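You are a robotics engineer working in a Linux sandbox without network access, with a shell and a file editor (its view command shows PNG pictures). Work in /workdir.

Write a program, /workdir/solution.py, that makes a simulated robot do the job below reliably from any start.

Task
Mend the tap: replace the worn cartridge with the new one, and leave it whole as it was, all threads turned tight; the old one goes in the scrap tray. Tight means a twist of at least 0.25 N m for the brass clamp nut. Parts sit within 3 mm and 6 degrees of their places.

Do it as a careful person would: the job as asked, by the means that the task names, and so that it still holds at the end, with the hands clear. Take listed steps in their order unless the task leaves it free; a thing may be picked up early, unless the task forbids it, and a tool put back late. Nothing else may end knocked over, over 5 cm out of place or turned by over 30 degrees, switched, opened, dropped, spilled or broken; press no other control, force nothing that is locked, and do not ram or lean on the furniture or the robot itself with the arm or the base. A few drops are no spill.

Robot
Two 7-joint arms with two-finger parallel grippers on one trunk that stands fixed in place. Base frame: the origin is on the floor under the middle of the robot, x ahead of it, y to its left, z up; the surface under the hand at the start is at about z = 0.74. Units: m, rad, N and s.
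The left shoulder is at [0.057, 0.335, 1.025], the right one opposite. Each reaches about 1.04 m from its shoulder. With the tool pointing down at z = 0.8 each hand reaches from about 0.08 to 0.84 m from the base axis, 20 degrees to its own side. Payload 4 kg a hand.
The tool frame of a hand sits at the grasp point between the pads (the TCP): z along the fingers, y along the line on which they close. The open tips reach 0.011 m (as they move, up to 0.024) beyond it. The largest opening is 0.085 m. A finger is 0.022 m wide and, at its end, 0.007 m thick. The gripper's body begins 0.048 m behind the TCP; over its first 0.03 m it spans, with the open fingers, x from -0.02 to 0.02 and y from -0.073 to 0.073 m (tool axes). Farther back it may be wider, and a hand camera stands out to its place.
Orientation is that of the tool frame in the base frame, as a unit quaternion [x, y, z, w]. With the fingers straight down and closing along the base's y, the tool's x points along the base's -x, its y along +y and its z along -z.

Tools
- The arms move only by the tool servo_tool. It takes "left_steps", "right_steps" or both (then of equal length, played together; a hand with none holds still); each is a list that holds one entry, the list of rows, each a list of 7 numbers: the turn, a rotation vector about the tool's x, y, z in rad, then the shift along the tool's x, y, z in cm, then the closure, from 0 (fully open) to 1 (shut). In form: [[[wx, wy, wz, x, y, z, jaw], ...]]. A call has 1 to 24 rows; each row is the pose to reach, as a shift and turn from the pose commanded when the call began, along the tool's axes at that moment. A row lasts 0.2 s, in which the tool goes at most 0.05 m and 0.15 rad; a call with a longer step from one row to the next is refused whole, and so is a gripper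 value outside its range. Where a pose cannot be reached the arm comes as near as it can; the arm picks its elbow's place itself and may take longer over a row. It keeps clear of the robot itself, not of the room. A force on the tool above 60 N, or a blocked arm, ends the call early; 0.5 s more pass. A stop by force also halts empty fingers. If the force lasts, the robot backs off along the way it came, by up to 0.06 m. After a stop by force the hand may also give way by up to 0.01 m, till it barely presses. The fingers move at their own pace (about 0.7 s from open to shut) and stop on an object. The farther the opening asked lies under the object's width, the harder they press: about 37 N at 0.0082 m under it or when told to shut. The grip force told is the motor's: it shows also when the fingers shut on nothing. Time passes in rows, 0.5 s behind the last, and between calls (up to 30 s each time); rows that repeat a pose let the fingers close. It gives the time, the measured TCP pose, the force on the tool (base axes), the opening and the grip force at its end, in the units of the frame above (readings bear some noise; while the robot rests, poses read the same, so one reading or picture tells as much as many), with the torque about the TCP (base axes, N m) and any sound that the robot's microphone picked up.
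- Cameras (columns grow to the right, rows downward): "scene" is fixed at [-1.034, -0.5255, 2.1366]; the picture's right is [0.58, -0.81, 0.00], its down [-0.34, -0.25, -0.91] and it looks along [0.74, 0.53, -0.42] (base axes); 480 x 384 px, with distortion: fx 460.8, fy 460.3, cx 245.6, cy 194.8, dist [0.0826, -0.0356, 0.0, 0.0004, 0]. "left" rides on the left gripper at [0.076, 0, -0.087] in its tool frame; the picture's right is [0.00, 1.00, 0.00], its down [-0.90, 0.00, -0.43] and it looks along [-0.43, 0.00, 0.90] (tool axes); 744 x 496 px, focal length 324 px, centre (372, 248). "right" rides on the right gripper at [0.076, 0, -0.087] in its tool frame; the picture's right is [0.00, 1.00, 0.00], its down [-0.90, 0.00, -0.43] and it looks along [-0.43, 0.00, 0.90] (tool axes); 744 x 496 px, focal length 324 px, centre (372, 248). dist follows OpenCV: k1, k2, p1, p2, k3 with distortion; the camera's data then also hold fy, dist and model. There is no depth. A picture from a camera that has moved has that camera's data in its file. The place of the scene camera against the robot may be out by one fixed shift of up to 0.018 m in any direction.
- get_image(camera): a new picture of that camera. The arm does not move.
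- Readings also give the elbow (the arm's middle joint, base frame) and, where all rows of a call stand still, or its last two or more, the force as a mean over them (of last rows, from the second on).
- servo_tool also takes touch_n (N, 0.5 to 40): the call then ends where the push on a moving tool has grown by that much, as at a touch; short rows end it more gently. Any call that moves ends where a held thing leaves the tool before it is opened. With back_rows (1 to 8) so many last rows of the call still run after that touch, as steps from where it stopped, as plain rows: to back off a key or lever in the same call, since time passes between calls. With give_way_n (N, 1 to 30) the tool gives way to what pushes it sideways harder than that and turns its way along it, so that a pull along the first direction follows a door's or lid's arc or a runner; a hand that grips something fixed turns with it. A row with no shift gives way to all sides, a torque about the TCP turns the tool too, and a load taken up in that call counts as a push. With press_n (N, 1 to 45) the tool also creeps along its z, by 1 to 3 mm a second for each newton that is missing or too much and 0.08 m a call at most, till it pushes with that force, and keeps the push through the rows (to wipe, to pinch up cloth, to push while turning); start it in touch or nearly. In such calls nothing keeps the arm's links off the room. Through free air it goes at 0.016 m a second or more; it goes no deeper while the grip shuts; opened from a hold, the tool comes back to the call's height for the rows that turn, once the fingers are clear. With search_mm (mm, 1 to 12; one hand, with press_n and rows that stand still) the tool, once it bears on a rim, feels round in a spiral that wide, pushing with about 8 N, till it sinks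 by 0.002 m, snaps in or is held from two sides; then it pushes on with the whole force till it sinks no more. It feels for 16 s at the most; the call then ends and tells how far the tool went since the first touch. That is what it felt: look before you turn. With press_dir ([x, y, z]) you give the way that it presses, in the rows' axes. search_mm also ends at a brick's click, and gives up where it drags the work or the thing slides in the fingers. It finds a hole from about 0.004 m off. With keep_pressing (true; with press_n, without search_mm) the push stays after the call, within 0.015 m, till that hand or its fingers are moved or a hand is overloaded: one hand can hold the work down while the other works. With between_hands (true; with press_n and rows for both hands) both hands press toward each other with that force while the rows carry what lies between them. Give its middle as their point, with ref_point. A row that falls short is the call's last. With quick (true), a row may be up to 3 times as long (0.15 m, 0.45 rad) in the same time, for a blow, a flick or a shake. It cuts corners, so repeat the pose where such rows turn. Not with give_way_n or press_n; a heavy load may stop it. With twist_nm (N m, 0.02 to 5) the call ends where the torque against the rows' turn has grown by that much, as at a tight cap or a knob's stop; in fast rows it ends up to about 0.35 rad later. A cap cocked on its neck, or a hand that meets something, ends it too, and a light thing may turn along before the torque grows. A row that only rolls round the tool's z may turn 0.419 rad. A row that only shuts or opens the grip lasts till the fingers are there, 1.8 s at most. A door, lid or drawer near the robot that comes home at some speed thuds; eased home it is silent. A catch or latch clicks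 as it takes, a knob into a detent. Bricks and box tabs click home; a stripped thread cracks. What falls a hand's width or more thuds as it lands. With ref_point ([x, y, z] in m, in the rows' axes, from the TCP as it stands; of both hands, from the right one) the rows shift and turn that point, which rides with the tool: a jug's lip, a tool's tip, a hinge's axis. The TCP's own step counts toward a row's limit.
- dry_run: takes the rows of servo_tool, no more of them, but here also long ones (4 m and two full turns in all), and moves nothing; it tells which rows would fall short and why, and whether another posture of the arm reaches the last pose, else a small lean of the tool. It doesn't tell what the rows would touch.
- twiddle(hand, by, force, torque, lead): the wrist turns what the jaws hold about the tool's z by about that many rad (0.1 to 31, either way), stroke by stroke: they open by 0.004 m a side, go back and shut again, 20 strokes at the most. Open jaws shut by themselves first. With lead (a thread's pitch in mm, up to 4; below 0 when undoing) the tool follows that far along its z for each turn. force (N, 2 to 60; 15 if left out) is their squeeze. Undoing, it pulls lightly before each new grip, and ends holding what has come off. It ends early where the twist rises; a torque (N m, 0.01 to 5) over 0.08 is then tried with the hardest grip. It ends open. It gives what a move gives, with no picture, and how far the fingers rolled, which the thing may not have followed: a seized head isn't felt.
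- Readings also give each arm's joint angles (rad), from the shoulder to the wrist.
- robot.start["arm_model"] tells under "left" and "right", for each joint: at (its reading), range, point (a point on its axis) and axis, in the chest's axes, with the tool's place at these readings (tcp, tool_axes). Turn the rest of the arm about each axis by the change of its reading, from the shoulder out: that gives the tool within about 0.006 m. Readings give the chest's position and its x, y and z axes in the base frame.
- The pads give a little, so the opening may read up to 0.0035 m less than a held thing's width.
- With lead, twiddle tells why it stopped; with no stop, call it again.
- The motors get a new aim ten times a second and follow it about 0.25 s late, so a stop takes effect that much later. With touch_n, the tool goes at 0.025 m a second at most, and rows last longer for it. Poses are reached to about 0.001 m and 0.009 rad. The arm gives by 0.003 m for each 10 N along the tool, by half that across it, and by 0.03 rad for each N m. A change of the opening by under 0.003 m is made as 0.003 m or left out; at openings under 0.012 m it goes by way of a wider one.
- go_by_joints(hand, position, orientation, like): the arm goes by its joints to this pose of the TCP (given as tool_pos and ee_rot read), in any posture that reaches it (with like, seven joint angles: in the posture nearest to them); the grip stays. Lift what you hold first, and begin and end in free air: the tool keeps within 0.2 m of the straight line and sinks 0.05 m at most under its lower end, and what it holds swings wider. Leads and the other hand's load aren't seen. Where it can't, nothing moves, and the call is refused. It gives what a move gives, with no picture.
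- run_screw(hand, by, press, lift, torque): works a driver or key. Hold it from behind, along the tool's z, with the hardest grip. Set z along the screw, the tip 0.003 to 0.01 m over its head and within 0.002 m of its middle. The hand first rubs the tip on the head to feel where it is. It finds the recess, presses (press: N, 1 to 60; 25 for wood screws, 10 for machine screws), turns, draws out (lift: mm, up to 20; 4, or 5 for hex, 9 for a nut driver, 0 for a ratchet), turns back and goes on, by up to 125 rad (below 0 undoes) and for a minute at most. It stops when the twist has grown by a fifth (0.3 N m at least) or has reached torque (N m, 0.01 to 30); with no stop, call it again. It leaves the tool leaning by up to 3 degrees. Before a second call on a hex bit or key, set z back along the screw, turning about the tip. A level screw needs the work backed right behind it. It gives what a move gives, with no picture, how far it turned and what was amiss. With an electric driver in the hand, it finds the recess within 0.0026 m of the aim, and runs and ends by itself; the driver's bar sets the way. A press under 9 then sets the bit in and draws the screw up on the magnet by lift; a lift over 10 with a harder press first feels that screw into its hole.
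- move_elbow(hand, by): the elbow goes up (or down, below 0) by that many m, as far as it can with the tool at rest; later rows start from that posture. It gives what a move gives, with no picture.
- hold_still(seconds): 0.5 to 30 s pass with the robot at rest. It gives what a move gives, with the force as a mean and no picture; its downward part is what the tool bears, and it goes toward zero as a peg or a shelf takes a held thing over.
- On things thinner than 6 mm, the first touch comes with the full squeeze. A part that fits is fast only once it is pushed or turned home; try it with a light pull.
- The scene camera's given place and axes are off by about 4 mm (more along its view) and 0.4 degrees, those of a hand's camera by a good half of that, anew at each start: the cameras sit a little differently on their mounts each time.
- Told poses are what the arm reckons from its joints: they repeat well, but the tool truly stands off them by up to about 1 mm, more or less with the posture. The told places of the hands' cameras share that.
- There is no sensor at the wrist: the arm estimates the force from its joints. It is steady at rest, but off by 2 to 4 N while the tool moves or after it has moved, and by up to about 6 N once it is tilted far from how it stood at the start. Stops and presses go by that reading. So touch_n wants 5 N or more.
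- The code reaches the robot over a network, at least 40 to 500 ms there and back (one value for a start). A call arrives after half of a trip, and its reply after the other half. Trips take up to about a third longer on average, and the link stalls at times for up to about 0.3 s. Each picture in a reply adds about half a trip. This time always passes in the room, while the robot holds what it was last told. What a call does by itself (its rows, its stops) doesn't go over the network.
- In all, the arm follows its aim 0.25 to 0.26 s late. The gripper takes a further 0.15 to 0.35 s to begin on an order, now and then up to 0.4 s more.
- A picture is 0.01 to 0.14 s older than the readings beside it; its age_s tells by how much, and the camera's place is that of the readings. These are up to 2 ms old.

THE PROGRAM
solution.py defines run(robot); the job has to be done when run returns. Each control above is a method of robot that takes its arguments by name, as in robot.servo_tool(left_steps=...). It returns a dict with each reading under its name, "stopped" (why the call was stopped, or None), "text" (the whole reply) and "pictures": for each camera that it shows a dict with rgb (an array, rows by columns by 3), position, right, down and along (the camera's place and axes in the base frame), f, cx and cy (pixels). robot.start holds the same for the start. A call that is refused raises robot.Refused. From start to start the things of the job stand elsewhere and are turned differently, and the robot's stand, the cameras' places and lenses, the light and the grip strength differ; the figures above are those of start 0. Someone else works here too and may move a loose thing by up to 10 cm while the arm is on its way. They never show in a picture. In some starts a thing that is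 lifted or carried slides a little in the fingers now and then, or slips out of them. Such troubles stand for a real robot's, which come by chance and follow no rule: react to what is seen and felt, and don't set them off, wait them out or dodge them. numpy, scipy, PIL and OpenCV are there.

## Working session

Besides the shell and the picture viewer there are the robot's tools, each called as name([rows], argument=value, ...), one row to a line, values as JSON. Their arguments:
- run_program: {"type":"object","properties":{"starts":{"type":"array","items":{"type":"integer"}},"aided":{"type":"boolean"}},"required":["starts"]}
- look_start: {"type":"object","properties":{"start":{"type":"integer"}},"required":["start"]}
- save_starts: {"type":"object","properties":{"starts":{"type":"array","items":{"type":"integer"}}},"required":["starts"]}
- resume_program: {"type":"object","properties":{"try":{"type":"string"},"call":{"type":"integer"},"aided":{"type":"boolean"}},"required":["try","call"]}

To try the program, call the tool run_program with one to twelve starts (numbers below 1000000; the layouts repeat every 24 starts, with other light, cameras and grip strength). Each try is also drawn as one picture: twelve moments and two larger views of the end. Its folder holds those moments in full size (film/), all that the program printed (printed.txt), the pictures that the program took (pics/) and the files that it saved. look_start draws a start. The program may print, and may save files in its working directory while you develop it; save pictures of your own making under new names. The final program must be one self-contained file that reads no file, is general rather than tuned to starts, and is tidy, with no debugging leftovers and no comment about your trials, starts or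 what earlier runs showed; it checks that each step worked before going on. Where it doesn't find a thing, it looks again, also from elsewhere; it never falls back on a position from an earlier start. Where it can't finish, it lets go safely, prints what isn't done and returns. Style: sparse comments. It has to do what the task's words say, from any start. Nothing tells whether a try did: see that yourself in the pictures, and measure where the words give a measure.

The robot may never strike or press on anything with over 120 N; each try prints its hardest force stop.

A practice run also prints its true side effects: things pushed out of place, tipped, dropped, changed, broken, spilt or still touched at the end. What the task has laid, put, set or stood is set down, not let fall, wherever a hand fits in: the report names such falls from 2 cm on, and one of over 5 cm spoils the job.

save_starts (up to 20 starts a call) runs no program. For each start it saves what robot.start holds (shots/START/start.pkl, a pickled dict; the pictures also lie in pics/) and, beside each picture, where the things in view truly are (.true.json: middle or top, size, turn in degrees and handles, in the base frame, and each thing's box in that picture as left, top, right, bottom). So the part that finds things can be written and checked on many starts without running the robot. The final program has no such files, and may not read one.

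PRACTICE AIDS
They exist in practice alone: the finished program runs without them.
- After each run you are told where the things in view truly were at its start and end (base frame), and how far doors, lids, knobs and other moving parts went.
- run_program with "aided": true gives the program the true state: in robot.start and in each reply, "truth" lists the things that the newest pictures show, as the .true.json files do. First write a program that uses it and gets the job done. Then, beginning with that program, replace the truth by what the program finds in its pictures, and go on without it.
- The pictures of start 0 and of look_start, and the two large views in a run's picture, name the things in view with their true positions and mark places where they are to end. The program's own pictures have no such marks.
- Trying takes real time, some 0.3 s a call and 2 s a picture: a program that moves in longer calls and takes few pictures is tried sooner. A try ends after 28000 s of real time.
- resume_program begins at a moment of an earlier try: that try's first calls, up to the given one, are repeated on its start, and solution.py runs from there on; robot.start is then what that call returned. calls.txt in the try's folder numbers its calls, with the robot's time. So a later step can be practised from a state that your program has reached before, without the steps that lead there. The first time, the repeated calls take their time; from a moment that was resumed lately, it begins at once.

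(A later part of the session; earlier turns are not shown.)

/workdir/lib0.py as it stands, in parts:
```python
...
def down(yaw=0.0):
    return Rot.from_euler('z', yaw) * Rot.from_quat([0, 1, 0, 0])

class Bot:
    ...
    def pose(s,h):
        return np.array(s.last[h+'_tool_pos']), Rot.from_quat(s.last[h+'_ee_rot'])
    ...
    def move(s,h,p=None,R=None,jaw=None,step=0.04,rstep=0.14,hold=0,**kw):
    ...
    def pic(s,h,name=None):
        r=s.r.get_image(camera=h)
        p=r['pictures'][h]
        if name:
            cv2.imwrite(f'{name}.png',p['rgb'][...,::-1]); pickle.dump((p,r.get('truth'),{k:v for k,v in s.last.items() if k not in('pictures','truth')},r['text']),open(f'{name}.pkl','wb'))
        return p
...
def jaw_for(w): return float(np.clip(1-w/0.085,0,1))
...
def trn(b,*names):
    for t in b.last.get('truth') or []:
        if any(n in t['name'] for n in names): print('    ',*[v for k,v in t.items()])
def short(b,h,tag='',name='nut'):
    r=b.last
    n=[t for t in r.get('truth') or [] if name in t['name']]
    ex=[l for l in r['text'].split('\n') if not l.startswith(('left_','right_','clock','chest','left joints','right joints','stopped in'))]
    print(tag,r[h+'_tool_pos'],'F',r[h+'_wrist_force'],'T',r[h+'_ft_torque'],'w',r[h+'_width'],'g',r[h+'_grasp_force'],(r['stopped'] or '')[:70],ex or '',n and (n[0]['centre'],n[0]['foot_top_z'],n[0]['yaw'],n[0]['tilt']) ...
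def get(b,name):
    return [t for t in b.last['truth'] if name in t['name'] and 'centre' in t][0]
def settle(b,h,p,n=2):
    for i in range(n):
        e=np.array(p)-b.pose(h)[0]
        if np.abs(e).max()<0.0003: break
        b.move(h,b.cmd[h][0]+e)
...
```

```bash
cd /workdir; cut -c1-230 runs/022_start1/printed.txt | head -24; tail -3 runs/022_start1/calls.txt | cut -c1-200; cat lib0.py > solution.py; cat >> solution.py <<'EOF'

def run(robot):
    b=Bot(robot); h='left'; b.jaw[h]=jaw_for(0.03)
    def yw(): return b.pose(h)[1].as_euler("ZYX")[0]
    for i in range(3):
        b.last=robot.hold_still(seconds=1); short(b,h,f'still {yw():.3f}')
    p,R=b.cmd[h]
    for k in range(1,14):
        b.move(h,p,Rot.from_euler('z',-0.05*k)*R,hold=3); short(b,h,f'{-0.05*k:.2f} {yw():.3f}')
        b.last=robot.hold_still(seconds=1); short(b,h,f'   still {yw():.3f}')
EOF
```

```text
open [0.6456, 0.2011, 0.8852] F [-1.3, 0.2, 0.5] T [0.05, -0.13, 0.11] w 0.0576 g 0.0   ([0.645, 0.2, 0.874], [0.859, 0.888], 161.0, 0)
back [0.6449, 0.1997, 0.8831] F [1.3, 0.4, 0.3] T [-0.02, 0.01, -0.1] w 0.0576 g 0.0   ([0.645, 0.2, 0.874], [0.859, 0.888], 161.0, 0)
grip [0.645, 0.2, 0.8832] F [1.3, 0.8, 0.8] T [-0.04, -0.06, -0.08] w 0.048 g 39.0   ([0.645, 0.2, 0.874], [0.859, 0.888], 161.0, 0)
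-2.0 j7 -0.77 [1.141e+00 2.000e-03 3.138e+00] [0.6441, 0.1998, 0.8828] F [-3.0, -0.2, 0.2] T [-0.03, -0.02, 0.16] w 0.048 g 38.9   ([0.645, 0.2, 0.873], [0.859, 0.888], 103.0, 0)
-3.0 j7 0.17 [ 1.420e-01 -2.000e-03  3.137e+00] [0.6435, 0.2007, 0.8827] F [-2.8, 0.0, 2.0] T [0.04, 0.32, 0.08] w 0.048 g 38.6   ([0.645, 0.2, 0.873], [0.859, 0.888], 46.0, 0)
-4.0 j7 1.09 [-0.856  0.     3.137] [0.644, 0.2016, 0.8825] F [-3.3, 1.3, 2.4] T [-0.03, 0.2, 0.15] w 0.048 g 39.0   ([0.645, 0.2, 0.873], [0.858, 0.887], -11.0, 0)
-5.0 j7 2.00 [-1.859e+00  1.000e-03  3.140e+00] [0.645, 0.2014, 0.8823] F [-1.9, 0.5, 0.7] T [0.41, 0.38, -0.01] w 0.048 g 38.6   ([0.645, 0.2, 0.873], [0.858, 0.887], -69.0, 0)
open [0.6449, 0.2001, 0.8821] F [0.4, -0.1, 0.1] T [0.13, 0.05, 0.1] w 0.0579 g 0.1   ([0.645, 0.2, 0.873], [0.858, 0.887], -69.0, 0)
back [0.6447, 0.1996, 0.8818] F [0.9, 0.9, 2.7] T [-0.19, 0.09, 0.11] w 0.0579 g 0.0   ([0.645, 0.2, 0.873], [0.858, 0.887], -69.0, 0)
grip [0.645, 0.2, 0.8819] F [1.1, 0.0, 1.8] T [-0.19, 0.08, 0.05] w 0.0477 g 38.6   ([0.645, 0.2, 0.873], [0.858, 0.887], -69.0, 0)
-2.0 j7 -0.76 [1.141 0.    3.142] [0.6444, 0.1998, 0.8818] F [-3.1, 0.3, 0.5] T [-0.51, -0.23, 0.03] w 0.0477 g 38.8   ([0.645, 0.2, 0.872], [0.858, 0.887], -126.0, 0)
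-3.0 j7 0.19 [0.146 0.    3.142] [0.6433, 0.2006, 0.8813] F [-4.8, 0.9, 2.7] T [-0.14, 0.13, 0.04] w 0.0477 g 39.1   ([0.645, 0.2, 0.872], [0.858, 0.887], 177.0, 0)
-4.0 j7 1.11 [-0.851  0.004 -3.141] [0.6439, 0.2015, 0.881] F [-4.9, 0.6, 1.2] T [0.06, -0.17, -0.03] w 0.0477 g 39.3   ([0.645, 0.2, 0.872], [0.857, 0.886], 120.0, 0)
-5.0 j7 2.04 [-1.855  0.004  3.14 ] [0.6449, 0.2017, 0.8808] F [-0.7, -1.2, 1.8] T [0.64, 0.46, 0.03] w 0.0477 g 39.0   ([0.645, 0.2, 0.872], [0.857, 0.886], 62.0, 0)
open [0.6447, 0.2, 0.8808] F [0.7, -1.6, 0.9] T [0.36, 0.29, -0.01] w 0.0576 g 0.0   ([0.645, 0.2, 0.872], [0.857, 0.886], 62.0, 0)
back [0.6452, 0.2004, 0.8815] F [0.8, -0.7, -0.4] T [0.22, 0.06, 0.14] w 0.0576 g 0.0   ([0.645, 0.2, 0.872], [0.857, 0.886], 62.0, 0)
grip [0.645, 0.2003, 0.8816] F [1.0, 0.2, -0.7] T [0.0, 0.19, 0.11] w 0.048 g 39.1   ([0.645, 0.2, 0.872], [0.857, 0.886], 62.0, 0)
-2.0 j7 -0.74 [ 1.139e+00 -3.000e-03 -3.141e+00] [0.6442, 0.2001, 0.8815] F [-2.7, -1.6, 2.3] T [0.01, 0.33, 0.13] w 0.048 g 38.7   ([0.645, 0.2, 0.871], [0.857, 0.886], 5.0, 0)
-3.0 j7 0.22 [ 1.42e-01 -2.00e-03 -3.14e+00] [0.6438, 0.2009, 0.8811] F [-3.4, -1.3, 1.9] T [0.27, 0.19, 0.13] w 0.048 g 38.5   ([0.645, 0.2, 0.871], [0.857, 0.886], -52.0, 0)
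-4.0 j7 1.15 [-8.580e-01 -2.000e-03 -3.141e+00] [0.6441, 0.2012, 0.8808] F [-3.6, 0.0, 2.2] T [0.18, 0.37, -0.04] w 0.048 g 38.8   ([0.645, 0.2, 0.871], [0.856, 0.885], -108.0, 0)
-5.0 j7 2.08 [-1.855  0.004  3.14 ] [0.6445, 0.201, 0.8804] F [-1.5, 0.6, 1.2] T [0.32, 0.59, -0.08] w 0.0477 g 38.7   ([0.645, 0.2, 0.871], [0.856, 0.885], -165.0, 0)
open [0.6453, 0.2002, 0.8805] F [-0.3, -0.3, 0.9] T [0.27, -0.1, 0.06] w 0.0576 g 0.0   ([0.645, 0.2, 0.871], [0.856, 0.885], -165.0, 0)
back [0.6451, 0.1996, 0.8801] F [0.1, 0.4, -0.1] T [-0.08, -0.02, -0.02] w 0.0576 g 0.1   ([0.645, 0.2, 0.871], [0.856, 0.885], -165.0, 0)
grip [0.6452, 0.1998, 0.8806] F [1.1, 0.6, 0.1] T [-0.16, 0.2, -0.06] w 0.048 g 38.7   ([0.645, 0.2, 0.871], [0.856, 0.885], -165.0, 0)
355 529.6 s servo_tool
356 531.2 s hold_still
357 531.2 s get_image
```

resume_program(try="022_start1", call=356, aided=true)

```text
start 1: the program ran to its end; ended at 576 s after 29 calls; force stops 0; side effects: tp nut is still touched; picture: runs/023_start1/film.png
truly, at the start (base frame, m): new cartridge middle [0.434, 0.189, 0.777], turned 77.0 degrees; chrome shroud middle [0.645, 0.2, 0.87], turned -90.0 degrees; tap lever middle [0.606, 0.2, 0.908], turned -90.0 degrees; hot and cold button middle [0.645, 0.2, 0.92], turned -90.0 degrees; scrap tray top [0.518, -0.04, 0.744], turned -171.0 degrees; scrap tray middle [0.518, -0.04, 0.754], turned -171.0 degrees
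truly, at the end (base frame, m): new cartridge middle [0.645, 0.2, 0.87], turned -90.0 degrees; brass clamp nut middle [0.645, 0.2, 0.87], turned 106.0 degrees; chrome shroud middle [0.402, 0.3, 0.76], turned -90.0 degrees; tap lever middle [0.462, 0.4, 0.758], turned -90.0 degrees; hot and cold button middle [0.501, 0.4, 0.77], turned -90.0 degrees; worn cartridge middle [0.517, -0.042, 0.781], turned -89.0 degrees; scrap tray top [0.518, -0.04, 0.744], turned -171.0 degrees; tap leaflet middle [0.834, 0.407, 0.873], turned -78.0 degrees; scrap tray middle [0.518, -0.04, 0.754], turned -171.0 degrees
 0.0477 g 38.5   ([0.645, 0.2, 0.87], [0.856, 0.885], 108.0, 0)
   still 0.472 [0.6457, 0.2014, 0.8795] F [1.6, 0.4, 1.2] T [0.27, 0.46, 0.16] w 0.0477 g 38.6   ([0.645, 0.2, 0.87], [0.856, 0.885], 108.0, 0)
-0.30 0.431 [0.6458, 0.2014, 0.8795] F [1.4, 0.1, 0.5] T [-0.09, 0.09, 0.82] w 0.048 g 38.6   ([0.645, 0.2, 0.87], [0.856, 0.885], 107.0, 0)
   still 0.427 [0.6458, 0.2014, 0.8795] F [0.7, 0.3, 0.5] T [-0.14, 0.19, 0.7] w 0.048 g 39.1   ([0.645, 0.2, 0.87], [0.856, 0.885], 107.0, 0)
-0.35 0.376 [0.6458, 0.2013, 0.8797] F [0.4, -0.8, -0.6] T [-0.05, 0.11, 0.63] w 0.048 g 38.8   ([0.645, 0.2, 0.87], [0.856, 0.885], 107.0, 0)
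   still 0.374 [0.6458, 0.2013, 0.8797] F [0.6, -0.7, -0.6] T [0.0, 0.17, 0.54] w 0.048 g 38.1   ([0.645, 0.2, 0.87], [0.856, 0.885], 107.0, 0)
-0.40 0.323 [0.646, 0.2013, 0.8799] F [1.2, -1.6, 0.1] T [0.11, 0.18, 0.66] w 0.0483 g 38.4   ([0.645, 0.2, 0.87], [0.856, 0.885], 107.0, 0)
   still 0.319 [0.646, 0.2013, 0.8799] F [1.4, -1.5, 0.0] T [0.22, 0.22, 0.49] w 0.0483 g 38.9   ([0.645, 0.2, 0.87], [0.856, 0.885], 106.0, 0)
-0.45 0.271 [0.6453, 0.2012, 0.8802] F [1.1, -2.8, 0.5] T [0.07, 0.13, 0.57] w 0.0483 g 38.7   ([0.645, 0.2, 0.87], [0.856, 0.885], 106.0, 0)
   still 0.269 [0.6453, 0.2012, 0.8802] F [1.2, -2.8, 0.5] T [0.03, 0.18, 0.48] w 0.0483 g 39.0   ([0.645, 0.2, 0.87], [0.856, 0.885], 106.0, 0)
-0.50 0.218 [0.6455, 0.2012, 0.8804] F [2.9, -1.8, 0.3] T [-0.09, 0.25, 0.54] w 0.0483 g 38.8   ([0.645, 0.2, 0.87], [0.856, 0.885], 106.0, 0)
   still 0.216 [0.6455, 0.2012, 0.8804] F [2.9, -1.7, 0.3] T [-0.14, 0.27, 0.47] w 0.0483 g 38.7   ([0.645, 0.2, 0.87], [0.856, 0.885], 106.0, 0)
-0.55 0.166 [0.6451, 0.2011, 0.8806] F [1.3, -3.4, 0.4] T [0.09, 0.09, 0.33] w 0.048 g 39.2   ([0.645, 0.2, 0.87], [0.856, 0.885], 106.0, 0)
   still 0.164 [0.6452, 0.2011, 0.8806] F [1.4, -3.4, 0.5] T [0.11, 0.17, 0.27] w 0.048 g 38.6   ([0.645, 0.2, 0.87], [0.856, 0.885], 106.0, 0)
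-0.60 0.116 [0.6455, 0.2007, 0.8807] F [1.4, -3.7, 0.7] T [0.56, 0.15, 0.43] w 0.0477 g 38.5   ([0.645, 0.2, 0.87], [0.856, 0.885], 106.0, 0)
   still 0.112 [0.6455, 0.2007, 0.8808] F [1.0, -2.2, 0.7] T [-0.26, -0.35, 0.05] w 0.0477 g 39.0   ([0.645, 0.2, 0.87], [0.856, 0.885], 106.0, 0)
-0.65 0.078 [0.6449, 0.201, 0.8809] F [1.7, -2.9, 0.0] T [-0.22, 0.16, 0.82] w 0.0477 g 38.7   ([0.645, 0.2, 0.87], [0.856, 0.885], 106.0, 0)
   still 0.074 [0.6449, 0.201, 0.8809] F [1.8, -2.9, 0.1] T [-0.21, 0.0, 0.88] w 0.0477 g 39.1   ([0.645, 0.2, 0.87], [0.856, 0.885], 106.0, 0)
```

```bash
cd /workdir; cut -c1-200 runs/023_start1/printed.txt
```

```text
still 0.709 [0.6451, 0.2014, 0.8802] F [1.7, -1.1, 0.8] T [0.49, 0.44, -0.37] w 0.0477 g 38.7   ([0.645, 0.2, 0.87], [0.856, 0.885], 118.0, 0)
still 0.709 [0.6451, 0.2014, 0.8801] F [-1.4, 0.2, 1.4] T [0.12, -0.26, 0.34] w 0.0477 g 38.9   ([0.645, 0.2, 0.87], [0.856, 0.885], 118.0, 0)
still 0.709 [0.645, 0.2014, 0.88] F [-0.5, 0.5, 0.9] T [-0.05, -0.25, -0.35] w 0.0477 g 38.2   ([0.645, 0.2, 0.87], [0.856, 0.885], 118.0, 0)
-0.05 0.664 [0.6451, 0.2014, 0.8799] F [0.0, 0.1, -0.7] T [-0.22, -0.35, 0.13] w 0.0477 g 38.4   ([0.645, 0.2, 0.87], [0.856, 0.885], 116.0, 0)
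   still 0.660 [0.6451, 0.2013, 0.8798] F [1.1, -0.9, -0.4] T [0.15, 0.12, -0.52] w 0.0477 g 38.8   ([0.645, 0.2, 0.87], [0.856, 0.885], 116.0, 0)
-0.10 0.614 [0.6451, 0.2014, 0.8798] F [1.2, -3.2, -0.3] T [0.73, 0.48, 0.63] w 0.0477 g 39.4   ([0.645, 0.2, 0.87], [0.856, 0.885], 114.0, 0)
   still 0.609 [0.6451, 0.2014, 0.8798] F [1.1, 0.1, -0.2] T [-0.06, 0.04, -0.5] w 0.0477 g 38.8   ([0.645, 0.2, 0.87], [0.856, 0.885], 114.0, 0)
-0.15 0.571 [0.6453, 0.2014, 0.8799] F [1.8, -1.5, 0.5] T [0.61, 0.63, 0.24] w 0.0477 g 39.1   ([0.645, 0.2, 0.87], [0.856, 0.885], 112.0, 0)
   still 0.561 [0.6453, 0.2014, 0.8799] F [1.3, -0.3, 0.5] T [0.32, 0.52, -0.33] w 0.0477 g 38.6   ([0.645, 0.2, 0.87], [0.856, 0.885], 111.0, 0)
-0.20 0.526 [0.6454, 0.2014, 0.8798] F [1.4, -1.1, 2.2] T [0.37, 0.48, 0.86] w 0.0477 g 38.8   ([0.645, 0.2, 0.87], [0.856, 0.885], 110.0, 0)
   still 0.518 [0.6453, 0.2014, 0.8798] F [1.3, 1.0, 1.4] T [-0.09, 0.22, -0.32] w 0.0477 g 38.9   ([0.645, 0.2, 0.87], [0.856, 0.885], 110.0, 0)
-0.25 0.487 [0.6456, 0.2014, 0.8795] F [1.4, 0.5, 1.3] T [-0.01, 0.36, 0.66] w 0.0477 g 38.5   ([0.645, 0.2, 0.87], [0.856, 0.885], 108.0, 0)
   still 0.472 [0.6457, 0.2014, 0.8795] F [1.6, 0.4, 1.2] T [0.27, 0.46, 0.16] w 0.0477 g 38.6   ([0.645, 0.2, 0.87], [0.856, 0.885], 108.0, 0)
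-0.30 0.431 [0.6458, 0.2014, 0.8795] F [1.4, 0.1, 0.5] T [-0.09, 0.09, 0.82] w 0.048 g 38.6   ([0.645, 0.2, 0.87], [0.856, 0.885], 107.0, 0)
   still 0.427 [0.6458, 0.2014, 0.8795] F [0.7, 0.3, 0.5] T [-0.14, 0.19, 0.7] w 0.048 g 39.1   ([0.645, 0.2, 0.87], [0.856, 0.885], 107.0, 0)
-0.35 0.376 [0.6458, 0.2013, 0.8797] F [0.4, -0.8, -0.6] T [-0.05, 0.11, 0.63] w 0.048 g 38.8   ([0.645, 0.2, 0.87], [0.856, 0.885], 107.0, 0)
   still 0.374 [0.6458, 0.2013, 0.8797] F [0.6, -0.7, -0.6] T [0.0, 0.17, 0.54] w 0.048 g 38.1   ([0.645, 0.2, 0.87], [0.856, 0.885], 107.0, 0)
-0.40 0.323 [0.646, 0.2013, 0.8799] F [1.2, -1.6, 0.1] T [0.11, 0.18, 0.66] w 0.0483 g 38.4   ([0.645, 0.2, 0.87], [0.856, 0.885], 107.0, 0)
   still 0.319 [0.646, 0.2013, 0.8799] F [1.4, -1.5, 0.0] T [0.22, 0.22, 0.49] w 0.0483 g 38.9   ([0.645, 0.2, 0.87], [0.856, 0.885], 106.0, 0)
-0.45 0.271 [0.6453, 0.2012, 0.8802] F [1.1, -2.8, 0.5] T [0.07, 0.13, 0.57] w 0.0483 g 38.7   ([0.645, 0.2, 0.87], [0.856, 0.885], 106.0, 0)
   still 0.269 [0.6453, 0.2012, 0.8802] F [1.2, -2.8, 0.5] T [0.03, 0.18, 0.48] w 0.0483 g 39.0   ([0.645, 0.2, 0.87], [0.856, 0.885], 106.0, 0)
-0.50 0.218 [0.6455, 0.2012, 0.8804] F [2.9, -1.8, 0.3] T [-0.09, 0.25, 0.54] w 0.0483 g 38.8   ([0.645, 0.2, 0.87], [0.856, 0.885], 106.0, 0)
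   still 0.216 [0.6455, 0.2012, 0.8804] F [2.9, -1.7, 0.3] T [-0.14, 0.27, 0.47] w 0.0483 g 38.7   ([0.645, 0.2, 0.87], [0.856, 0.885], 106.0, 0)
-0.55 0.166 [0.6451, 0.2011, 0.8806] F [1.3, -3.4, 0.4] T [0.09, 0.09, 0.33] w 0.048 g 39.2   ([0.645, 0.2, 0.87], [0.856, 0.885], 106.0, 0)
   still 0.164 [0.6452, 0.2011, 0.8806] F [1.4, -3.4, 0.5] T [0.11, 0.17, 0.27] w 0.048 g 38.6   ([0.645, 0.2, 0.87], [0.856, 0.885], 106.0, 0)
-0.60 0.116 [0.6455, 0.2007, 0.8807] F [1.4, -3.7, 0.7] T [0.56, 0.15, 0.43] w 0.0477 g 38.5   ([0.645, 0.2, 0.87], [0.856, 0.885], 106.0, 0)
   still 0.112 [0.6455, 0.2007, 0.8808] F [1.0, -2.2, 0.7] T [-0.26, -0.35, 0.05] w 0.0477 g 39.0   ([0.645, 0.2, 0.87], [0.856, 0.885], 106.0, 0)
-0.65 0.078 [0.6449, 0.201, 0.8809] F [1.7, -2.9, 0.0] T [-0.22, 0.16, 0.82] w 0.0477 g 38.7   ([0.645, 0.2, 0.87], [0.856, 0.885], 106.0, 0)
   still 0.074 [0.6449, 0.201, 0.8809] F [1.8, -2.9, 0.1] T [-0.21, 0.0, 0.88] w 0.0477 g 39.1   ([0.645, 0.2, 0.87], [0.856, 0.885], 106.0, 0)
```

```bash
cd /workdir
tail -2 runs/023_start1/calls.txt; cat lib0.py > solution.py; cat >> solution.py <<'EOF'

def run(robot):
    b=Bot(robot); h='left'; b.jaw[h]=jaw_for(0.03)
    T=np.array([0.645,0.2,0])
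    b.move(h,jaw=jaw_for(0.07)); b.move(h,T+[0,0,0.95]); b.pic(h,'a0')
    y=b.pose(h)[1].as_euler("ZYX")[0]-np.pi
    print('yaw',y, b.last[h+'_joint angles'])
    R=down(np.pi); b.move(h,None,R)
    print(b.last[h+'_joint angles'])
    P=np.array([0.402,0.30,0])
    b.move(h,P+[0,0,0.95],R,jaw=jaw_for(0.075)); b.move(h,P+[0,0,0.82]); b.pic(h,'a1'); trn(b,'shroud')
    b.move(h,P+[0,0,0.773],step=0.01); b.move(h,jaw=jaw_for(0.04)); short(b,h,'grip','shroud')
    b.move(h,P+[0,0,0.96],step=0.02); b.move(h,T+[0,0,0.96]); b.pic(h,'a2'); short(b,h,'over','shroud')
    for off in [(0.002,0),(0,0.002),(0,0)]:
        P=T+[*off,0]
        b.move(h,P+[0,0,0.925],R,step=0.01); settle(b,h,P+[0,0,0.925]); short(b,h,f'over {off}','shroud')
        p=b.cmd[h][0].copy()
        for k in range(1,7 if off!=(0,0) else 11):
            b.move(h,p-[0,0,0.006*k],step=0.002,hold=2); short(b,h,f'  {k}','shroud')
            if b.last[h+'_wrist_force'][2]>30: break
        if off!=(0,0): b.move(h,p,step=0.004)
    b.pic(h,'a3')
    b.move(h,P+[0,0,b.pose(h)[0][2]],hold=2); short(b,h,'relax','shroud')
    b.move(h,jaw=jaw_for(0.07)); b.move(h,T+[0,0,0.96],step=0.02); b.pic(h,'a4'); short(b,h,'up','shroud')
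    P=np.array([0.501,0.40,0])
    b.move(h,P+[0,0,0.96],R,jaw=jaw_for(0.065)); b.move(h,P+[0,0,0.82]); b.pic(h,'a5'); trn(b,'lever','button')
    b.move(h,P+[0,0,0.766],step=0.01); b.move(h,jaw=jaw_for(0.03)); short(b,h,'grip','lever')
    b.move(h,P+[0,0,0.96],step=0.02); b.move(h,T+[0,0,0.96]); b.pic(h,'a6'); short(b,h,'over','lever'); trn(b,'button')
EOF
```

```text
384 574.8 s servo_tool
385 576.4 s hold_still
```

resume_program(try="023_start1", call=385, aided=true)

```text
start 1: the program ran to its end; ended at 662 s after 58 calls; force stops 0; side effects: tp lever is still touched; picture: runs/024_start1/film.png
truly, at the start (base frame, m): new cartridge middle [0.434, 0.189, 0.777], turned 77.0 degrees; chrome shroud middle [0.645, 0.2, 0.87], turned -90.0 degrees; tap lever middle [0.606, 0.2, 0.908], turned -90.0 degrees; hot and cold button middle [0.645, 0.2, 0.92], turned -90.0 degrees; scrap tray top [0.518, -0.04, 0.744], turned -171.0 degrees; scrap tray middle [0.518, -0.04, 0.754], turned -171.0 degrees
truly, at the end (base frame, m): new cartridge middle [0.645, 0.2, 0.87], turned -90.0 degrees; brass clamp nut middle [0.645, 0.2, 0.87], turned 106.0 degrees; chrome shroud middle [0.645, 0.2, 0.871], turned -90.0 degrees; tap lever middle [0.601, 0.197, 0.95], turned -87.0 degrees; hot and cold button middle [0.641, 0.199, 0.962], turned -87.0 degrees; worn cartridge middle [0.517, -0.042, 0.781], turned -89.0 degrees; scrap tray top [0.518, -0.04, 0.744], turned -171.0 degrees; tap leaflet middle [0.834, 0.407, 0.873], turned -78.0 degrees; scrap tray middle [0.518, -0.04, 0.754], turned -171.0 degrees
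.19, 0.2] w 0.0541 g 38.7   ([0.643, 0.2, 0.887], [0.863, 0.911], -90.0, 8)
  6 [0.646, 0.2011, 0.8991] F [2.9, -1.6, 16.6] T [0.03, 0.37, 0.17] w 0.0541 g 38.7   ([0.643, 0.2, 0.887], [0.863, 0.911], -90.0, 8)
over (0, 0) [0.6447, 0.1998, 0.925] F [0.7, -0.1, 0.3] T [0.25, 0.12, -0.02] w 0.0541 g 38.4   ([0.642, 0.199, 0.913], [0.889, 0.936], -90.0, 8)
  1 [0.6457, 0.2003, 0.9194] F [0.9, 0.7, 1.5] T [0.09, 0.07, 0.0] w 0.0541 g 39.1   ([0.642, 0.199, 0.907], [0.884, 0.931], -90.0, 8)
  2 [0.6453, 0.2002, 0.9133] F [0.4, 0.6, 1.0] T [0.14, 0.05, 0.19] w 0.0541 g 38.5   ([0.642, 0.199, 0.901], [0.878, 0.925], -90.0, 8)
  3 [0.6455, 0.2005, 0.9073] F [-0.1, 0.7, 0.9] T [0.17, -0.03, 0.19] w 0.0541 g 39.2   ([0.642, 0.2, 0.895], [0.872, 0.918], -90.0, 8)
  4 [0.6459, 0.2005, 0.9014] F [2.6, 0.1, 1.2] T [0.43, 0.01, 0.18] w 0.0541 g 38.6   ([0.643, 0.2, 0.889], [0.866, 0.913], -90.0, 8)
  5 [0.646, 0.2008, 0.8998] F [1.5, 0.3, 8.5] T [0.55, 0.09, 0.17] w 0.0541 g 38.4   ([0.643, 0.2, 0.888], [0.864, 0.911], -90.0, 8)
  6 [0.646, 0.2012, 0.899] F [0.1, 0.4, 16.3] T [0.52, 0.27, 0.13] w 0.0541 g 38.8   ([0.643, 0.2, 0.887], [0.863, 0.91], -90.0, 8)
  7 [0.6471, 0.2009, 0.8926] F [0.9, 1.2, 14.9] T [0.33, 0.1, 0.07] w 0.0541 g 38.2   ([0.644, 0.2, 0.881], [0.859, 0.903], -90.0, 5)
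  8 [0.6477, 0.2009, 0.8845] F [5.0, 0.9, 10.9] T [0.33, 0.26, 0.19] w 0.0541 g 38.8   ([0.645, 0.2, 0.873], [0.851, 0.895], -90.0, 4)
  9 [0.6476, 0.2009, 0.8829] F [3.9, 0.8, 16.9] T [0.33, 0.38, 0.22] w 0.0541 g 38.1   ([0.645, 0.2, 0.871], [0.85, 0.892], -90.0, 3)
  10 [0.648, 0.2005, 0.8812] F [0.7, 0.4, 24.0] T [0.38, 0.2, 0.16] w 0.0541 g 39.0   ([0.645, 0.2, 0.871], [0.851, 0.891], -90.0, 0)
relax [0.6475, 0.2006, 0.8815] F [5.6, 0.4, 0.9] T [0.33, -0.14, 0.13] w 0.0541 g 38.9   ([0.645, 0.2, 0.871], [0.851, 0.891], -90.0, 0)
up [0.6459, 0.2007, 0.9598] F [-1.1, 0.5, -0.5] T [0.09, -0.2, 0.05] w 0.0701 g 0.0   ([0.645, 0.2, 0.871], [0.851, 0.891], -90.0, 0)
     tap lever [0.462, 0.4, 0.758] [0.044, 0.123, 0.035] -90.0 0 [0.74, 0.775]
     hot and cold button [0.501, 0.4, 0.77] [0.018, 0.018, 0.011] -90.0 0 [0.764, 0.775]
grip [0.5045, 0.4031, 0.767] F [-0.6, -0.6, 1.8] T [0.07, -0.05, 0.0] w 0.044 g 38.9   ([0.461, 0.401, 0.758], [0.74, 0.775], -87.0, 0)
over [0.6457, 0.2011, 0.9589] F [0.4, 0.0, -0.7] T [-0.02, -0.04, 0.1] w 0.044 g 39.3   ([0.601, 0.198, 0.95], [0.932, 0.968], -87.0, 0)
     hot and cold button [0.64, 0.2, 0.962] [0.018, 0.018, 0.011] -87.0 0 [0.956, 0.968]
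```

```bash
cd /workdir; cut -c1-220 runs/024_start1/printed.txt; tail -2 runs/024_start1/calls.txt
```

```text
yaw -3.0816096855864163 [0.702, 1.028, 1.351, 1.065, -0.998, 1.651, 0.269]
[0.688, 1.025, 1.332, 1.045, -0.986, 1.658, 0.328]
     chrome shroud [0.402, 0.3, 0.76] [0.054, 0.054, 0.04] -90.0 0 [0.74, 0.78]
grip [0.4039, 0.3051, 0.7734] F [-0.4, 0.2, 1.5] T [-0.06, -0.03, 0.14] w 0.0541 g 38.6   ([0.401, 0.304, 0.76], [0.74, 0.78], -90.0, 0)
over [0.6456, 0.2005, 0.96] F [-0.9, 0.0, 0.1] T [0.16, -0.2, -0.03] w 0.0541 g 38.0   ([0.642, 0.2, 0.947], [0.927, 0.967], -90.0, 0)
over (0.002, 0) [0.647, 0.2003, 0.9242] F [0.4, 0.6, -0.1] T [-0.01, 0.01, -0.06] w 0.0541 g 38.9   ([0.644, 0.199, 0.911], [0.891, 0.931], -90.0, 0)
  1 [0.6472, 0.1997, 0.9186] F [1.2, 0.6, 1.4] T [0.07, 0.02, 0.08] w 0.0541 g 38.7   ([0.644, 0.199, 0.906], [0.886, 0.926], -90.0, 0)
  2 [0.6471, 0.1997, 0.9126] F [0.8, 0.1, 0.2] T [0.05, -0.04, 0.14] w 0.0541 g 39.0   ([0.644, 0.199, 0.9], [0.88, 0.92], -90.0, 0)
  3 [0.6474, 0.2004, 0.9068] F [3.2, 0.5, 2.6] T [0.18, -0.22, 0.11] w 0.0541 g 39.1   ([0.644, 0.2, 0.894], [0.874, 0.914], -90.0, 0)
  4 [0.6478, 0.2007, 0.901] F [2.7, 1.0, 2.1] T [0.17, -0.27, 0.09] w 0.0541 g 38.7   ([0.644, 0.2, 0.888], [0.868, 0.908], -90.0, 0)
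  5 [0.6475, 0.2007, 0.8953] F [1.9, 1.3, 2.8] T [0.03, -0.23, 0.07] w 0.0541 g 38.5   ([0.644, 0.2, 0.882], [0.862, 0.902], -90.0, 0)
  6 [0.6476, 0.2006, 0.8891] F [0.5, 0.5, 1.3] T [0.14, -0.4, 0.01] w 0.0541 g 38.4   ([0.645, 0.2, 0.876], [0.856, 0.896], -90.0, 0)
over (0, 0.002) [0.6443, 0.2021, 0.9258] F [-0.3, -0.3, -1.6] T [0.19, 0.02, -0.05] w 0.0541 g 39.0   ([0.641, 0.201, 0.913], [0.893, 0.933], -90.0, 0)
  1 [0.6447, 0.2019, 0.9195] F [1.1, 1.3, 0.7] T [-0.01, 0.24, 0.11] w 0.0541 g 38.7   ([0.641, 0.201, 0.907], [0.886, 0.927], -90.0, 0)
  2 [0.6445, 0.2018, 0.913] F [-0.1, 0.6, 1.4] T [0.01, 0.04, 0.12] w 0.0541 g 38.5   ([0.641, 0.201, 0.9], [0.88, 0.92], -90.0, 0)
  3 [0.6445, 0.2017, 0.9105] F [-1.5, -0.3, 6.2] T [0.18, 0.03, 0.16] w 0.0541 g 38.8   ([0.641, 0.201, 0.898], [0.877, 0.918], -90.0, 0)
  4 [0.644, 0.2018, 0.909] F [-4.2, 0.7, 13.4] T [-0.08, -0.06, 0.1] w 0.0541 g 38.5   ([0.641, 0.201, 0.896], [0.875, 0.918], -90.0, 3)
  5 [0.6459, 0.2011, 0.8992] F [4.2, -2.2, 7.1] T [0.01, 0.19, 0.2] w 0.0541 g 38.7   ([0.643, 0.2, 0.887], [0.863, 0.911], -90.0, 8)
  6 [0.646, 0.2011, 0.8991] F [2.9, -1.6, 16.6] T [0.03, 0.37, 0.17] w 0.0541 g 38.7   ([0.643, 0.2, 0.887], [0.863, 0.911], -90.0, 8)
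over (0, 0) [0.6447, 0.1998, 0.925] F [0.7, -0.1, 0.3] T [0.25, 0.12, -0.02] w 0.0541 g 38.4   ([0.642, 0.199, 0.913], [0.889, 0.936], -90.0, 8)
  1 [0.6457, 0.2003, 0.9194] F [0.9, 0.7, 1.5] T [0.09, 0.07, 0.0] w 0.0541 g 39.1   ([0.642, 0.199, 0.907], [0.884, 0.931], -90.0, 8)
  2 [0.6453, 0.2002, 0.9133] F [0.4, 0.6, 1.0] T [0.14, 0.05, 0.19] w 0.0541 g 38.5   ([0.642, 0.199, 0.901], [0.878, 0.925], -90.0, 8)
  3 [0.6455, 0.2005, 0.9073] F [-0.1, 0.7, 0.9] T [0.17, -0.03, 0.19] w 0.0541 g 39.2   ([0.642, 0.2, 0.895], [0.872, 0.918], -90.0, 8)
  4 [0.6459, 0.2005, 0.9014] F [2.6, 0.1, 1.2] T [0.43, 0.01, 0.18] w 0.0541 g 38.6   ([0.643, 0.2, 0.889], [0.866, 0.913], -90.0, 8)
  5 [0.646, 0.2008, 0.8998] F [1.5, 0.3, 8.5] T [0.55, 0.09, 0.17] w 0.0541 g 38.4   ([0.643, 0.2, 0.888], [0.864, 0.911], -90.0, 8)
  6 [0.646, 0.2012, 0.899] F [0.1, 0.4, 16.3] T [0.52, 0.27, 0.13] w 0.0541 g 38.8   ([0.643, 0.2, 0.887], [0.863, 0.91], -90.0, 8)
  7 [0.6471, 0.2009, 0.8926] F [0.9, 1.2, 14.9] T [0.33, 0.1, 0.07] w 0.0541 g 38.2   ([0.644, 0.2, 0.881], [0.859, 0.903], -90.0, 5)
  8 [0.6477, 0.2009, 0.8845] F [5.0, 0.9, 10.9] T [0.33, 0.26, 0.19] w 0.0541 g 38.8   ([0.645, 0.2, 0.873], [0.851, 0.895], -90.0, 4)
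  9 [0.6476, 0.2009, 0.8829] F [3.9, 0.8, 16.9] T [0.33, 0.38, 0.22] w 0.0541 g 38.1   ([0.645, 0.2, 0.871], [0.85, 0.892], -90.0, 3)
  10 [0.648, 0.2005, 0.8812] F [0.7, 0.4, 24.0] T [0.38, 0.2, 0.16] w 0.0541 g 39.0   ([0.645, 0.2, 0.871], [0.851, 0.891], -90.0, 0)
relax [0.6475, 0.2006, 0.8815] F [5.6, 0.4, 0.9] T [0.33, -0.14, 0.13] w 0.0541 g 38.9   ([0.645, 0.2, 0.871], [0.851, 0.891], -90.0, 0)
up [0.6459, 0.2007, 0.9598] F [-1.1, 0.5, -0.5] T [0.09, -0.2, 0.05] w 0.0701 g 0.0   ([0.645, 0.2, 0.871], [0.851, 0.891], -90.0, 0)
     tap lever [0.462, 0.4, 0.758] [0.044, 0.123, 0.035] -90.0 0 [0.74, 0.775]
     hot and cold button [0.501, 0.4, 0.77] [0.018, 0.018, 0.011] -90.0 0 [0.764, 0.775]
grip [0.5045, 0.4031, 0.767] F [-0.6, -0.6, 1.8] T [0.07, -0.05, 0.0] w 0.044 g 38.9   ([0.461, 0.401, 0.758], [0.74, 0.775], -87.0, 0)
over [0.6457, 0.2011, 0.9589] F [0.4, 0.0, -0.7] T [-0.02, -0.04, 0.1] w 0.044 g 39.3   ([0.601, 0.198, 0.95], [0.932, 0.968], -87.0, 0)
     hot and cold button [0.64, 0.2, 0.962] [0.018, 0.018, 0.011] -87.0 0 [0.956, 0.968]
442 662.2 s servo_tool
443 662.3 s get_image
```

```bash
cd /workdir
cat > layouts.py <<'EOF'
import json,glob,pickle,numpy as np
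for n in range(28):
    th={}
    for f in glob.glob(f'shots/{n}/pics/*.true.json'):
        for t in json.load(open(f))['things']:
            if 'centre' in t: th[t['name']]=t
    s=pickle.load(open(f'shots/{n}/start.pkl','rb'))
    def g(k):
        t=th.get(k)
        return '(%.3f,%6.3f)%5d'%(*t['centre'][:2],t['yaw']) if t else ' '*19
    print('%2d'%n,'tap',g('chrome shroud'),'cart',g('new cartridge'),'tray',g('scrap tray'),'leaf',g('tap leaflet'),np.round(s['left_tool_pos'],2),np.round(s['right_tool_pos'],2),np.round(s['chest position'],3))
EOF
python layouts.py
```

```text
 0 tap (0.645, 0.150)  -90 cart (0.798, 0.062)   96 tray (0.548,-0.070) -124 leaf                     [0.4  0.22 1.12] [ 0.45 -0.11  1.09] [-0.    -0.     1.025]
 1 tap (0.645, 0.200)  -90 cart (0.434, 0.189)   77 tray (0.518,-0.040) -171 leaf                     [0.44 0.32 1.11] [ 0.37 -0.05  1.11] [ 0.    -0.     1.025]
 2 tap (0.555,-0.100)   90 cart (0.480,-0.125)    8 tray (0.490, 0.088)  122 leaf (0.334,-0.265)   91 [0.44 0.14 1.14] [ 0.41 -0.21  1.11] [ 0.    -0.     1.025]
 3 tap (0.695, 0.150)  -90 cart (0.608, 0.054)  -75 tray (0.494, 0.024)  114 leaf                     [0.39 0.24 1.17] [ 0.45 -0.11  1.06] [ 0.    -0.     1.025]
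 4 tap (0.645, 0.100)  -90 cart (0.550,-0.072)   67 tray                     leaf                     [0.42 0.18 1.14] [ 0.42 -0.19  1.13] [0.    0.    1.025]
 5 tap (0.645, 0.200)  -90 cart (0.615, 0.031)  174 tray                     leaf                     [0.45 0.3  1.1 ] [ 0.37 -0.06  1.16] [-0.     0.     1.025]
 6 tap (0.645, 0.250)  -90 cart (0.780, 0.204)  133 tray (0.528, 0.077)  116 leaf                     [0.37 0.27 1.18] [0.38 0.01 1.14] [0.    0.    1.025]
 7 tap (0.695, 0.250)  -90 cart (0.600, 0.126) -129 tray                     leaf                     [0.38 0.26 1.14] [ 0.45 -0.1   1.12] [-0.     0.     1.025]
 8 tap (0.695, 0.100)  -90 cart (0.724,-0.058)  179 tray                     leaf                     [0.41 0.2  1.13] [ 0.42 -0.19  1.14] [-0.    -0.     1.025]
 9 tap (0.645, 0.150)  -90 cart (0.632, 0.002)  -37 tray                     leaf                     [0.47 0.27 1.09] [ 0.37 -0.06  1.16] [0.    0.    1.025]
10 tap (0.645, 0.050)  -90 cart (0.582,-0.196)  -72 tray                     leaf                     [0.44 0.13 1.14] [ 0.43 -0.15  1.12] [-0.    -0.     1.025]
11 tap (0.555,-0.100)   90 cart (0.457,-0.135) -127 tray (0.650, 0.119)   43 leaf (0.411,-0.428)   74 [0.45 0.12 1.12] [ 0.41 -0.22  1.11] [0.    0.    1.025]
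12 tap (0.695, 0.150)  -90 cart (0.521, 0.185)  129 tray                     leaf                     [0.43 0.33 1.1 ] [ 0.36 -0.1   1.15] [ 0.    -0.     1.025]
13 tap (0.555,-0.100)   90 cart (0.461,-0.069)   91 tray (0.511, 0.110)  -49 leaf (0.325,-0.278)   90 [0.45 0.11 1.11] [ 0.41 -0.21  1.1 ] [0.    0.    1.025]
14 tap (0.695, 0.100)  -90 cart (0.559,-0.057)  154 tray                     leaf                     [0.41 0.2  1.13] [ 0.35 -0.13  1.17] [-0.    -0.     1.025]
15 tap (0.695, 0.150)  -90 cart (0.820, 0.099) -131 tray (0.615,-0.067)  -66 leaf                     [0.37 0.27 1.13] [ 0.44 -0.12  1.09] [0.    0.    1.025]
16 tap (0.645, 0.100)  -90 cart (0.513,-0.051)   92 tray (0.552,-0.263)  -67 leaf                     [0.41 0.21 1.14] [ 0.43 -0.16  1.11] [ 0.    -0.     1.025]
17 tap (0.645, 0.150)  -90 cart (0.525, 0.115) -153 tray (0.577,-0.105)  -12 leaf                     [0.43 0.33 1.1 ] [ 0.37 -0.08  1.14] [-0.     0.     1.025]
18 tap (0.645, 0.150)  -90 cart (0.736,-0.114)  -95 tray (0.525,-0.037)   93 leaf                     [0.42 0.19 1.13] [ 0.43 -0.17  1.09] [-0.     0.     1.025]
19 tap (0.555,-0.100)   90 cart (0.438,-0.058) -110 tray (0.647, 0.061)   90 leaf (0.349,-0.319)   97 [0.43 0.17 1.12] [ 0.42 -0.19  1.16] [ 0.    -0.     1.025]
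20 tap (0.645, 0.250)  -90 cart (0.757, 0.209)    3 tray (0.593, 0.038)  -65 leaf                     [0.43 0.34 1.11] [ 0.38 -0.01  1.06] [ 0.    -0.     1.025]
21 tap (0.645, 0.100)  -90 cart (0.568, 0.170)  177 tray (0.541,-0.092)  174 leaf                     [0.39 0.24 1.15] [ 0.44 -0.13  1.13] [-0.    -0.     1.025]
22 tap (0.645, 0.200)  -90 cart (0.665, 0.046)   78 tray                     leaf                     [0.47 0.27 1.09] [ 0.37 -0.07  1.14] [-0.     0.     1.025]
23 tap (0.645, 0.050)  -90 cart (0.584,-0.112) -146 tray                     leaf                     [0.43 0.17 1.09] [ 0.42 -0.2   1.15] [0.    0.    1.025]
24 tap (0.645, 0.150)  -90 cart (0.798, 0.062)   96 tray (0.548,-0.070) -124 leaf                     [0.39 0.24 1.16] [ 0.37 -0.08  1.14] [-0.    -0.     1.025]
25 tap (0.645, 0.200)  -90 cart (0.434, 0.189)   77 tray (0.518,-0.040) -171 leaf                     [0.37 0.28 1.16] [ 0.37 -0.04  1.12] [-0.    -0.     1.025]
26 tap (0.555,-0.100)   90 cart (0.480,-0.125)    8 tray                     leaf (0.334,-0.265)   91 [0.36 0.1  1.19] [ 0.41 -0.22  1.14] [-0.     0.     1.025]
27 tap (0.695, 0.150)  -90 cart (0.608, 0.054)  -75 tray (0.494, 0.024)  114 leaf                     [0.4  0.22 1.17] [ 0.37 -0.08  1.17] [ 0.    -0.     1.025]
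```

```bash
cd /workdir; cat lib0.py > solution.py; cat >> solution.py <<'EOF'

def run(robot):
    b=Bot(robot); h='left'; b.jaw[h]=jaw_for(0.03)
    T=np.array([0.645,0.2,0])
    def centre():
        for i in range(2):
            c=np.array(get(b,'button')['centre']); e=T-c; e[2]=0
            b.move(h,b.cmd[h][0]+e)
    b.move(h,b.cmd[h][0]-[0,0,0.018],Rot.from_euler('z',np.radians(-3))*b.cmd[h][1]); b.pic(h); centre()
    P0,R0=b.cmd[h]
    print(P0)
    for off,dy in [((0.002,0),0),((0,0.002),0),((0,0),6),((0,0),0)]:
        P=P0+[*off,0]; R=Rot.from_euler('z',np.radians(dy))*R0
        b.move(h,P,R,step=0.01); short(b,h,f'over {off} {dy}','button')
        last=off==(0,0) and dy==0
        for k in range(1,14):
            b.move(h,P-[0,0,0.004+0.004*k],step=0.002,hold=2); short(b,h,f'  {k}','button')
            if b.last[h+'_wrist_force'][2]>(42 if last else 6): break
        if not last: b.move(h,P,step=0.004)
    trn(b,'lever','shroud')
    P=b.cmd[h][0].copy(); P[2]=b.pose(h)[0][2]
    for k in range(0,5):
        b.move(h,P+[0,0,0.0015*k],hold=2); short(b,h,f'pull {k}','button')
    b.move(h,P,hold=2)
    b.move(h,jaw=jaw_for(0.07)); b.move(h,T+[0,0,0.96],step=0.02); b.pic(h,'a4'); trn(b,'lever','shroud','button')
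EOF
```

```text
(no output)
```

resume_program(try="024_start1", call=443, aided=true)

```text
start 1: the program ran to its end; ended at 731 s after 48 calls; force stops 0; side effects: none; picture: runs/025_start1/film.png
truly, at the start (base frame, m): new cartridge middle [0.434, 0.189, 0.777], turned 77.0 degrees; chrome shroud middle [0.645, 0.2, 0.87], turned -90.0 degrees; tap lever middle [0.606, 0.2, 0.908], turned -90.0 degrees; hot and cold button middle [0.645, 0.2, 0.92], turned -90.0 degrees; scrap tray top [0.518, -0.04, 0.744], turned -171.0 degrees; scrap tray middle [0.518, -0.04, 0.754], turned -171.0 degrees
truly, at the end (base frame, m): chrome shroud middle [0.645, 0.2, 0.87], turned -88.0 degrees; tap lever middle [0.606, 0.199, 0.909], turned -89.0 degrees; hot and cold button middle [0.645, 0.2, 0.921], turned -89.0 degrees; worn cartridge middle [0.517, -0.042, 0.781], turned -89.0 degrees; scrap tray top [0.518, -0.04, 0.744], turned -171.0 degrees; tap leaflet middle [0.834, 0.407, 0.873], turned -78.0 degrees; scrap tray middle [0.518, -0.04, 0.754], turned -171.0 degrees
 -90.0, 0)
  4 [0.6499, 0.2006, 0.9221] F [0.8, -2.4, 2.2] T [0.2, -0.08, 0.04] w 0.0435 g 39.2   ([0.645, 0.2, 0.925], [0.919, 0.931], -90.0, 0)
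  5 [0.6499, 0.2004, 0.9179] F [0.0, -1.2, 2.1] T [0.33, -0.02, 0.06] w 0.0435 g 38.8   ([0.645, 0.2, 0.921], [0.915, 0.927], -90.0, 0)
  6 [0.6501, 0.2004, 0.9178] F [-0.4, -1.1, 8.5] T [0.34, 0.08, 0.06] w 0.0435 g 38.9   ([0.645, 0.2, 0.921], [0.915, 0.926], -90.0, 0)
  7 [0.65, 0.2004, 0.9177] F [-0.1, -2.2, 13.9] T [0.37, 0.17, 0.08] w 0.044 g 38.9   ([0.645, 0.2, 0.921], [0.915, 0.926], -90.0, 0)
  8 [0.6501, 0.2004, 0.9177] F [-1.0, -2.2, 19.8] T [0.38, 0.26, 0.07] w 0.044 g 38.7   ([0.645, 0.2, 0.921], [0.915, 0.926], -90.0, 0)
  9 [0.6502, 0.2004, 0.9176] F [-0.3, -1.6, 25.3] T [0.41, 0.26, 0.07] w 0.044 g 38.5   ([0.645, 0.2, 0.921], [0.915, 0.926], -90.0, 0)
  10 [0.6503, 0.2004, 0.9175] F [-2.0, -1.5, 31.1] T [0.4, 0.27, 0.09] w 0.0435 g 39.1   ([0.645, 0.2, 0.921], [0.915, 0.926], -90.0, 0)
  11 [0.6505, 0.2005, 0.9163] F [-4.1, -1.2, 35.1] T [0.32, 0.19, 0.07] w 0.0435 g 38.1   ([0.646, 0.2, 0.921], [0.915, 0.926], -89.0, 0)
  12 [0.6505, 0.2003, 0.9107] F [-3.2, -0.1, 31.8] T [0.21, 0.4, -0.06] w 0.0435 g 39.5  ['heard: snap'] ([0.645, 0.2, 0.92], [0.914, 0.925], -89.0, 0)
  13 [0.6505, 0.2003, 0.9107] F [-4.4, -0.1, 38.2] T [0.22, 0.47, -0.05] w 0.0435 g 38.8   ([0.645, 0.2, 0.92], [0.914, 0.925], -89.0, 0)
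     chrome shroud [0.645, 0.2, 0.87] [0.054, 0.054, 0.04] -88.0 0 [0.85, 0.89]
     tap lever [0.606, 0.199, 0.908] [0.044, 0.123, 0.035] -89.0 0 [0.89, 0.926]
pull 0 [0.6507, 0.2004, 0.913] F [3.8, 0.4, 0.4] T [-0.02, -0.22, -0.05] w 0.0435 g 39.0   ([0.645, 0.2, 0.922], [0.917, 0.928], -88.0, 0)
pull 1 [0.6505, 0.2004, 0.9121] F [4.7, -0.9, -0.8] T [0.14, -0.09, 0.02] w 0.0435 g 38.8   ([0.645, 0.2, 0.921], [0.915, 0.927], -88.0, 0)
pull 2 [0.6505, 0.2004, 0.9122] F [5.1, -0.8, -2.2] T [0.13, -0.12, 0.02] w 0.0435 g 39.1   ([0.645, 0.2, 0.921], [0.916, 0.927], -88.0, 0)
pull 3 [0.6506, 0.2003, 0.9129] F [5.6, -0.4, -3.0] T [0.07, -0.08, 0.03] w 0.0435 g 38.7   ([0.645, 0.2, 0.922], [0.917, 0.928], -88.0, 0)
pull 4 [0.6507, 0.2002, 0.9155] F [5.1, -0.5, -2.6] T [0.04, -0.09, 0.03] w 0.0435 g 38.6   ([0.645, 0.2, 0.924], [0.919, 0.93], -88.0, 0)
     chrome shroud [0.645, 0.2, 0.87] [0.054, 0.054, 0.04] -88.0 0 [0.85, 0.89]
     tap lever [0.606, 0.199, 0.909] [0.044, 0.123, 0.035] -89.0 0 [0.891, 0.927]
     hot and cold button [0.645, 0.2, 0.921] [0.018, 0.018, 0.011] -89.0 0 [0.915, 0.927]
```

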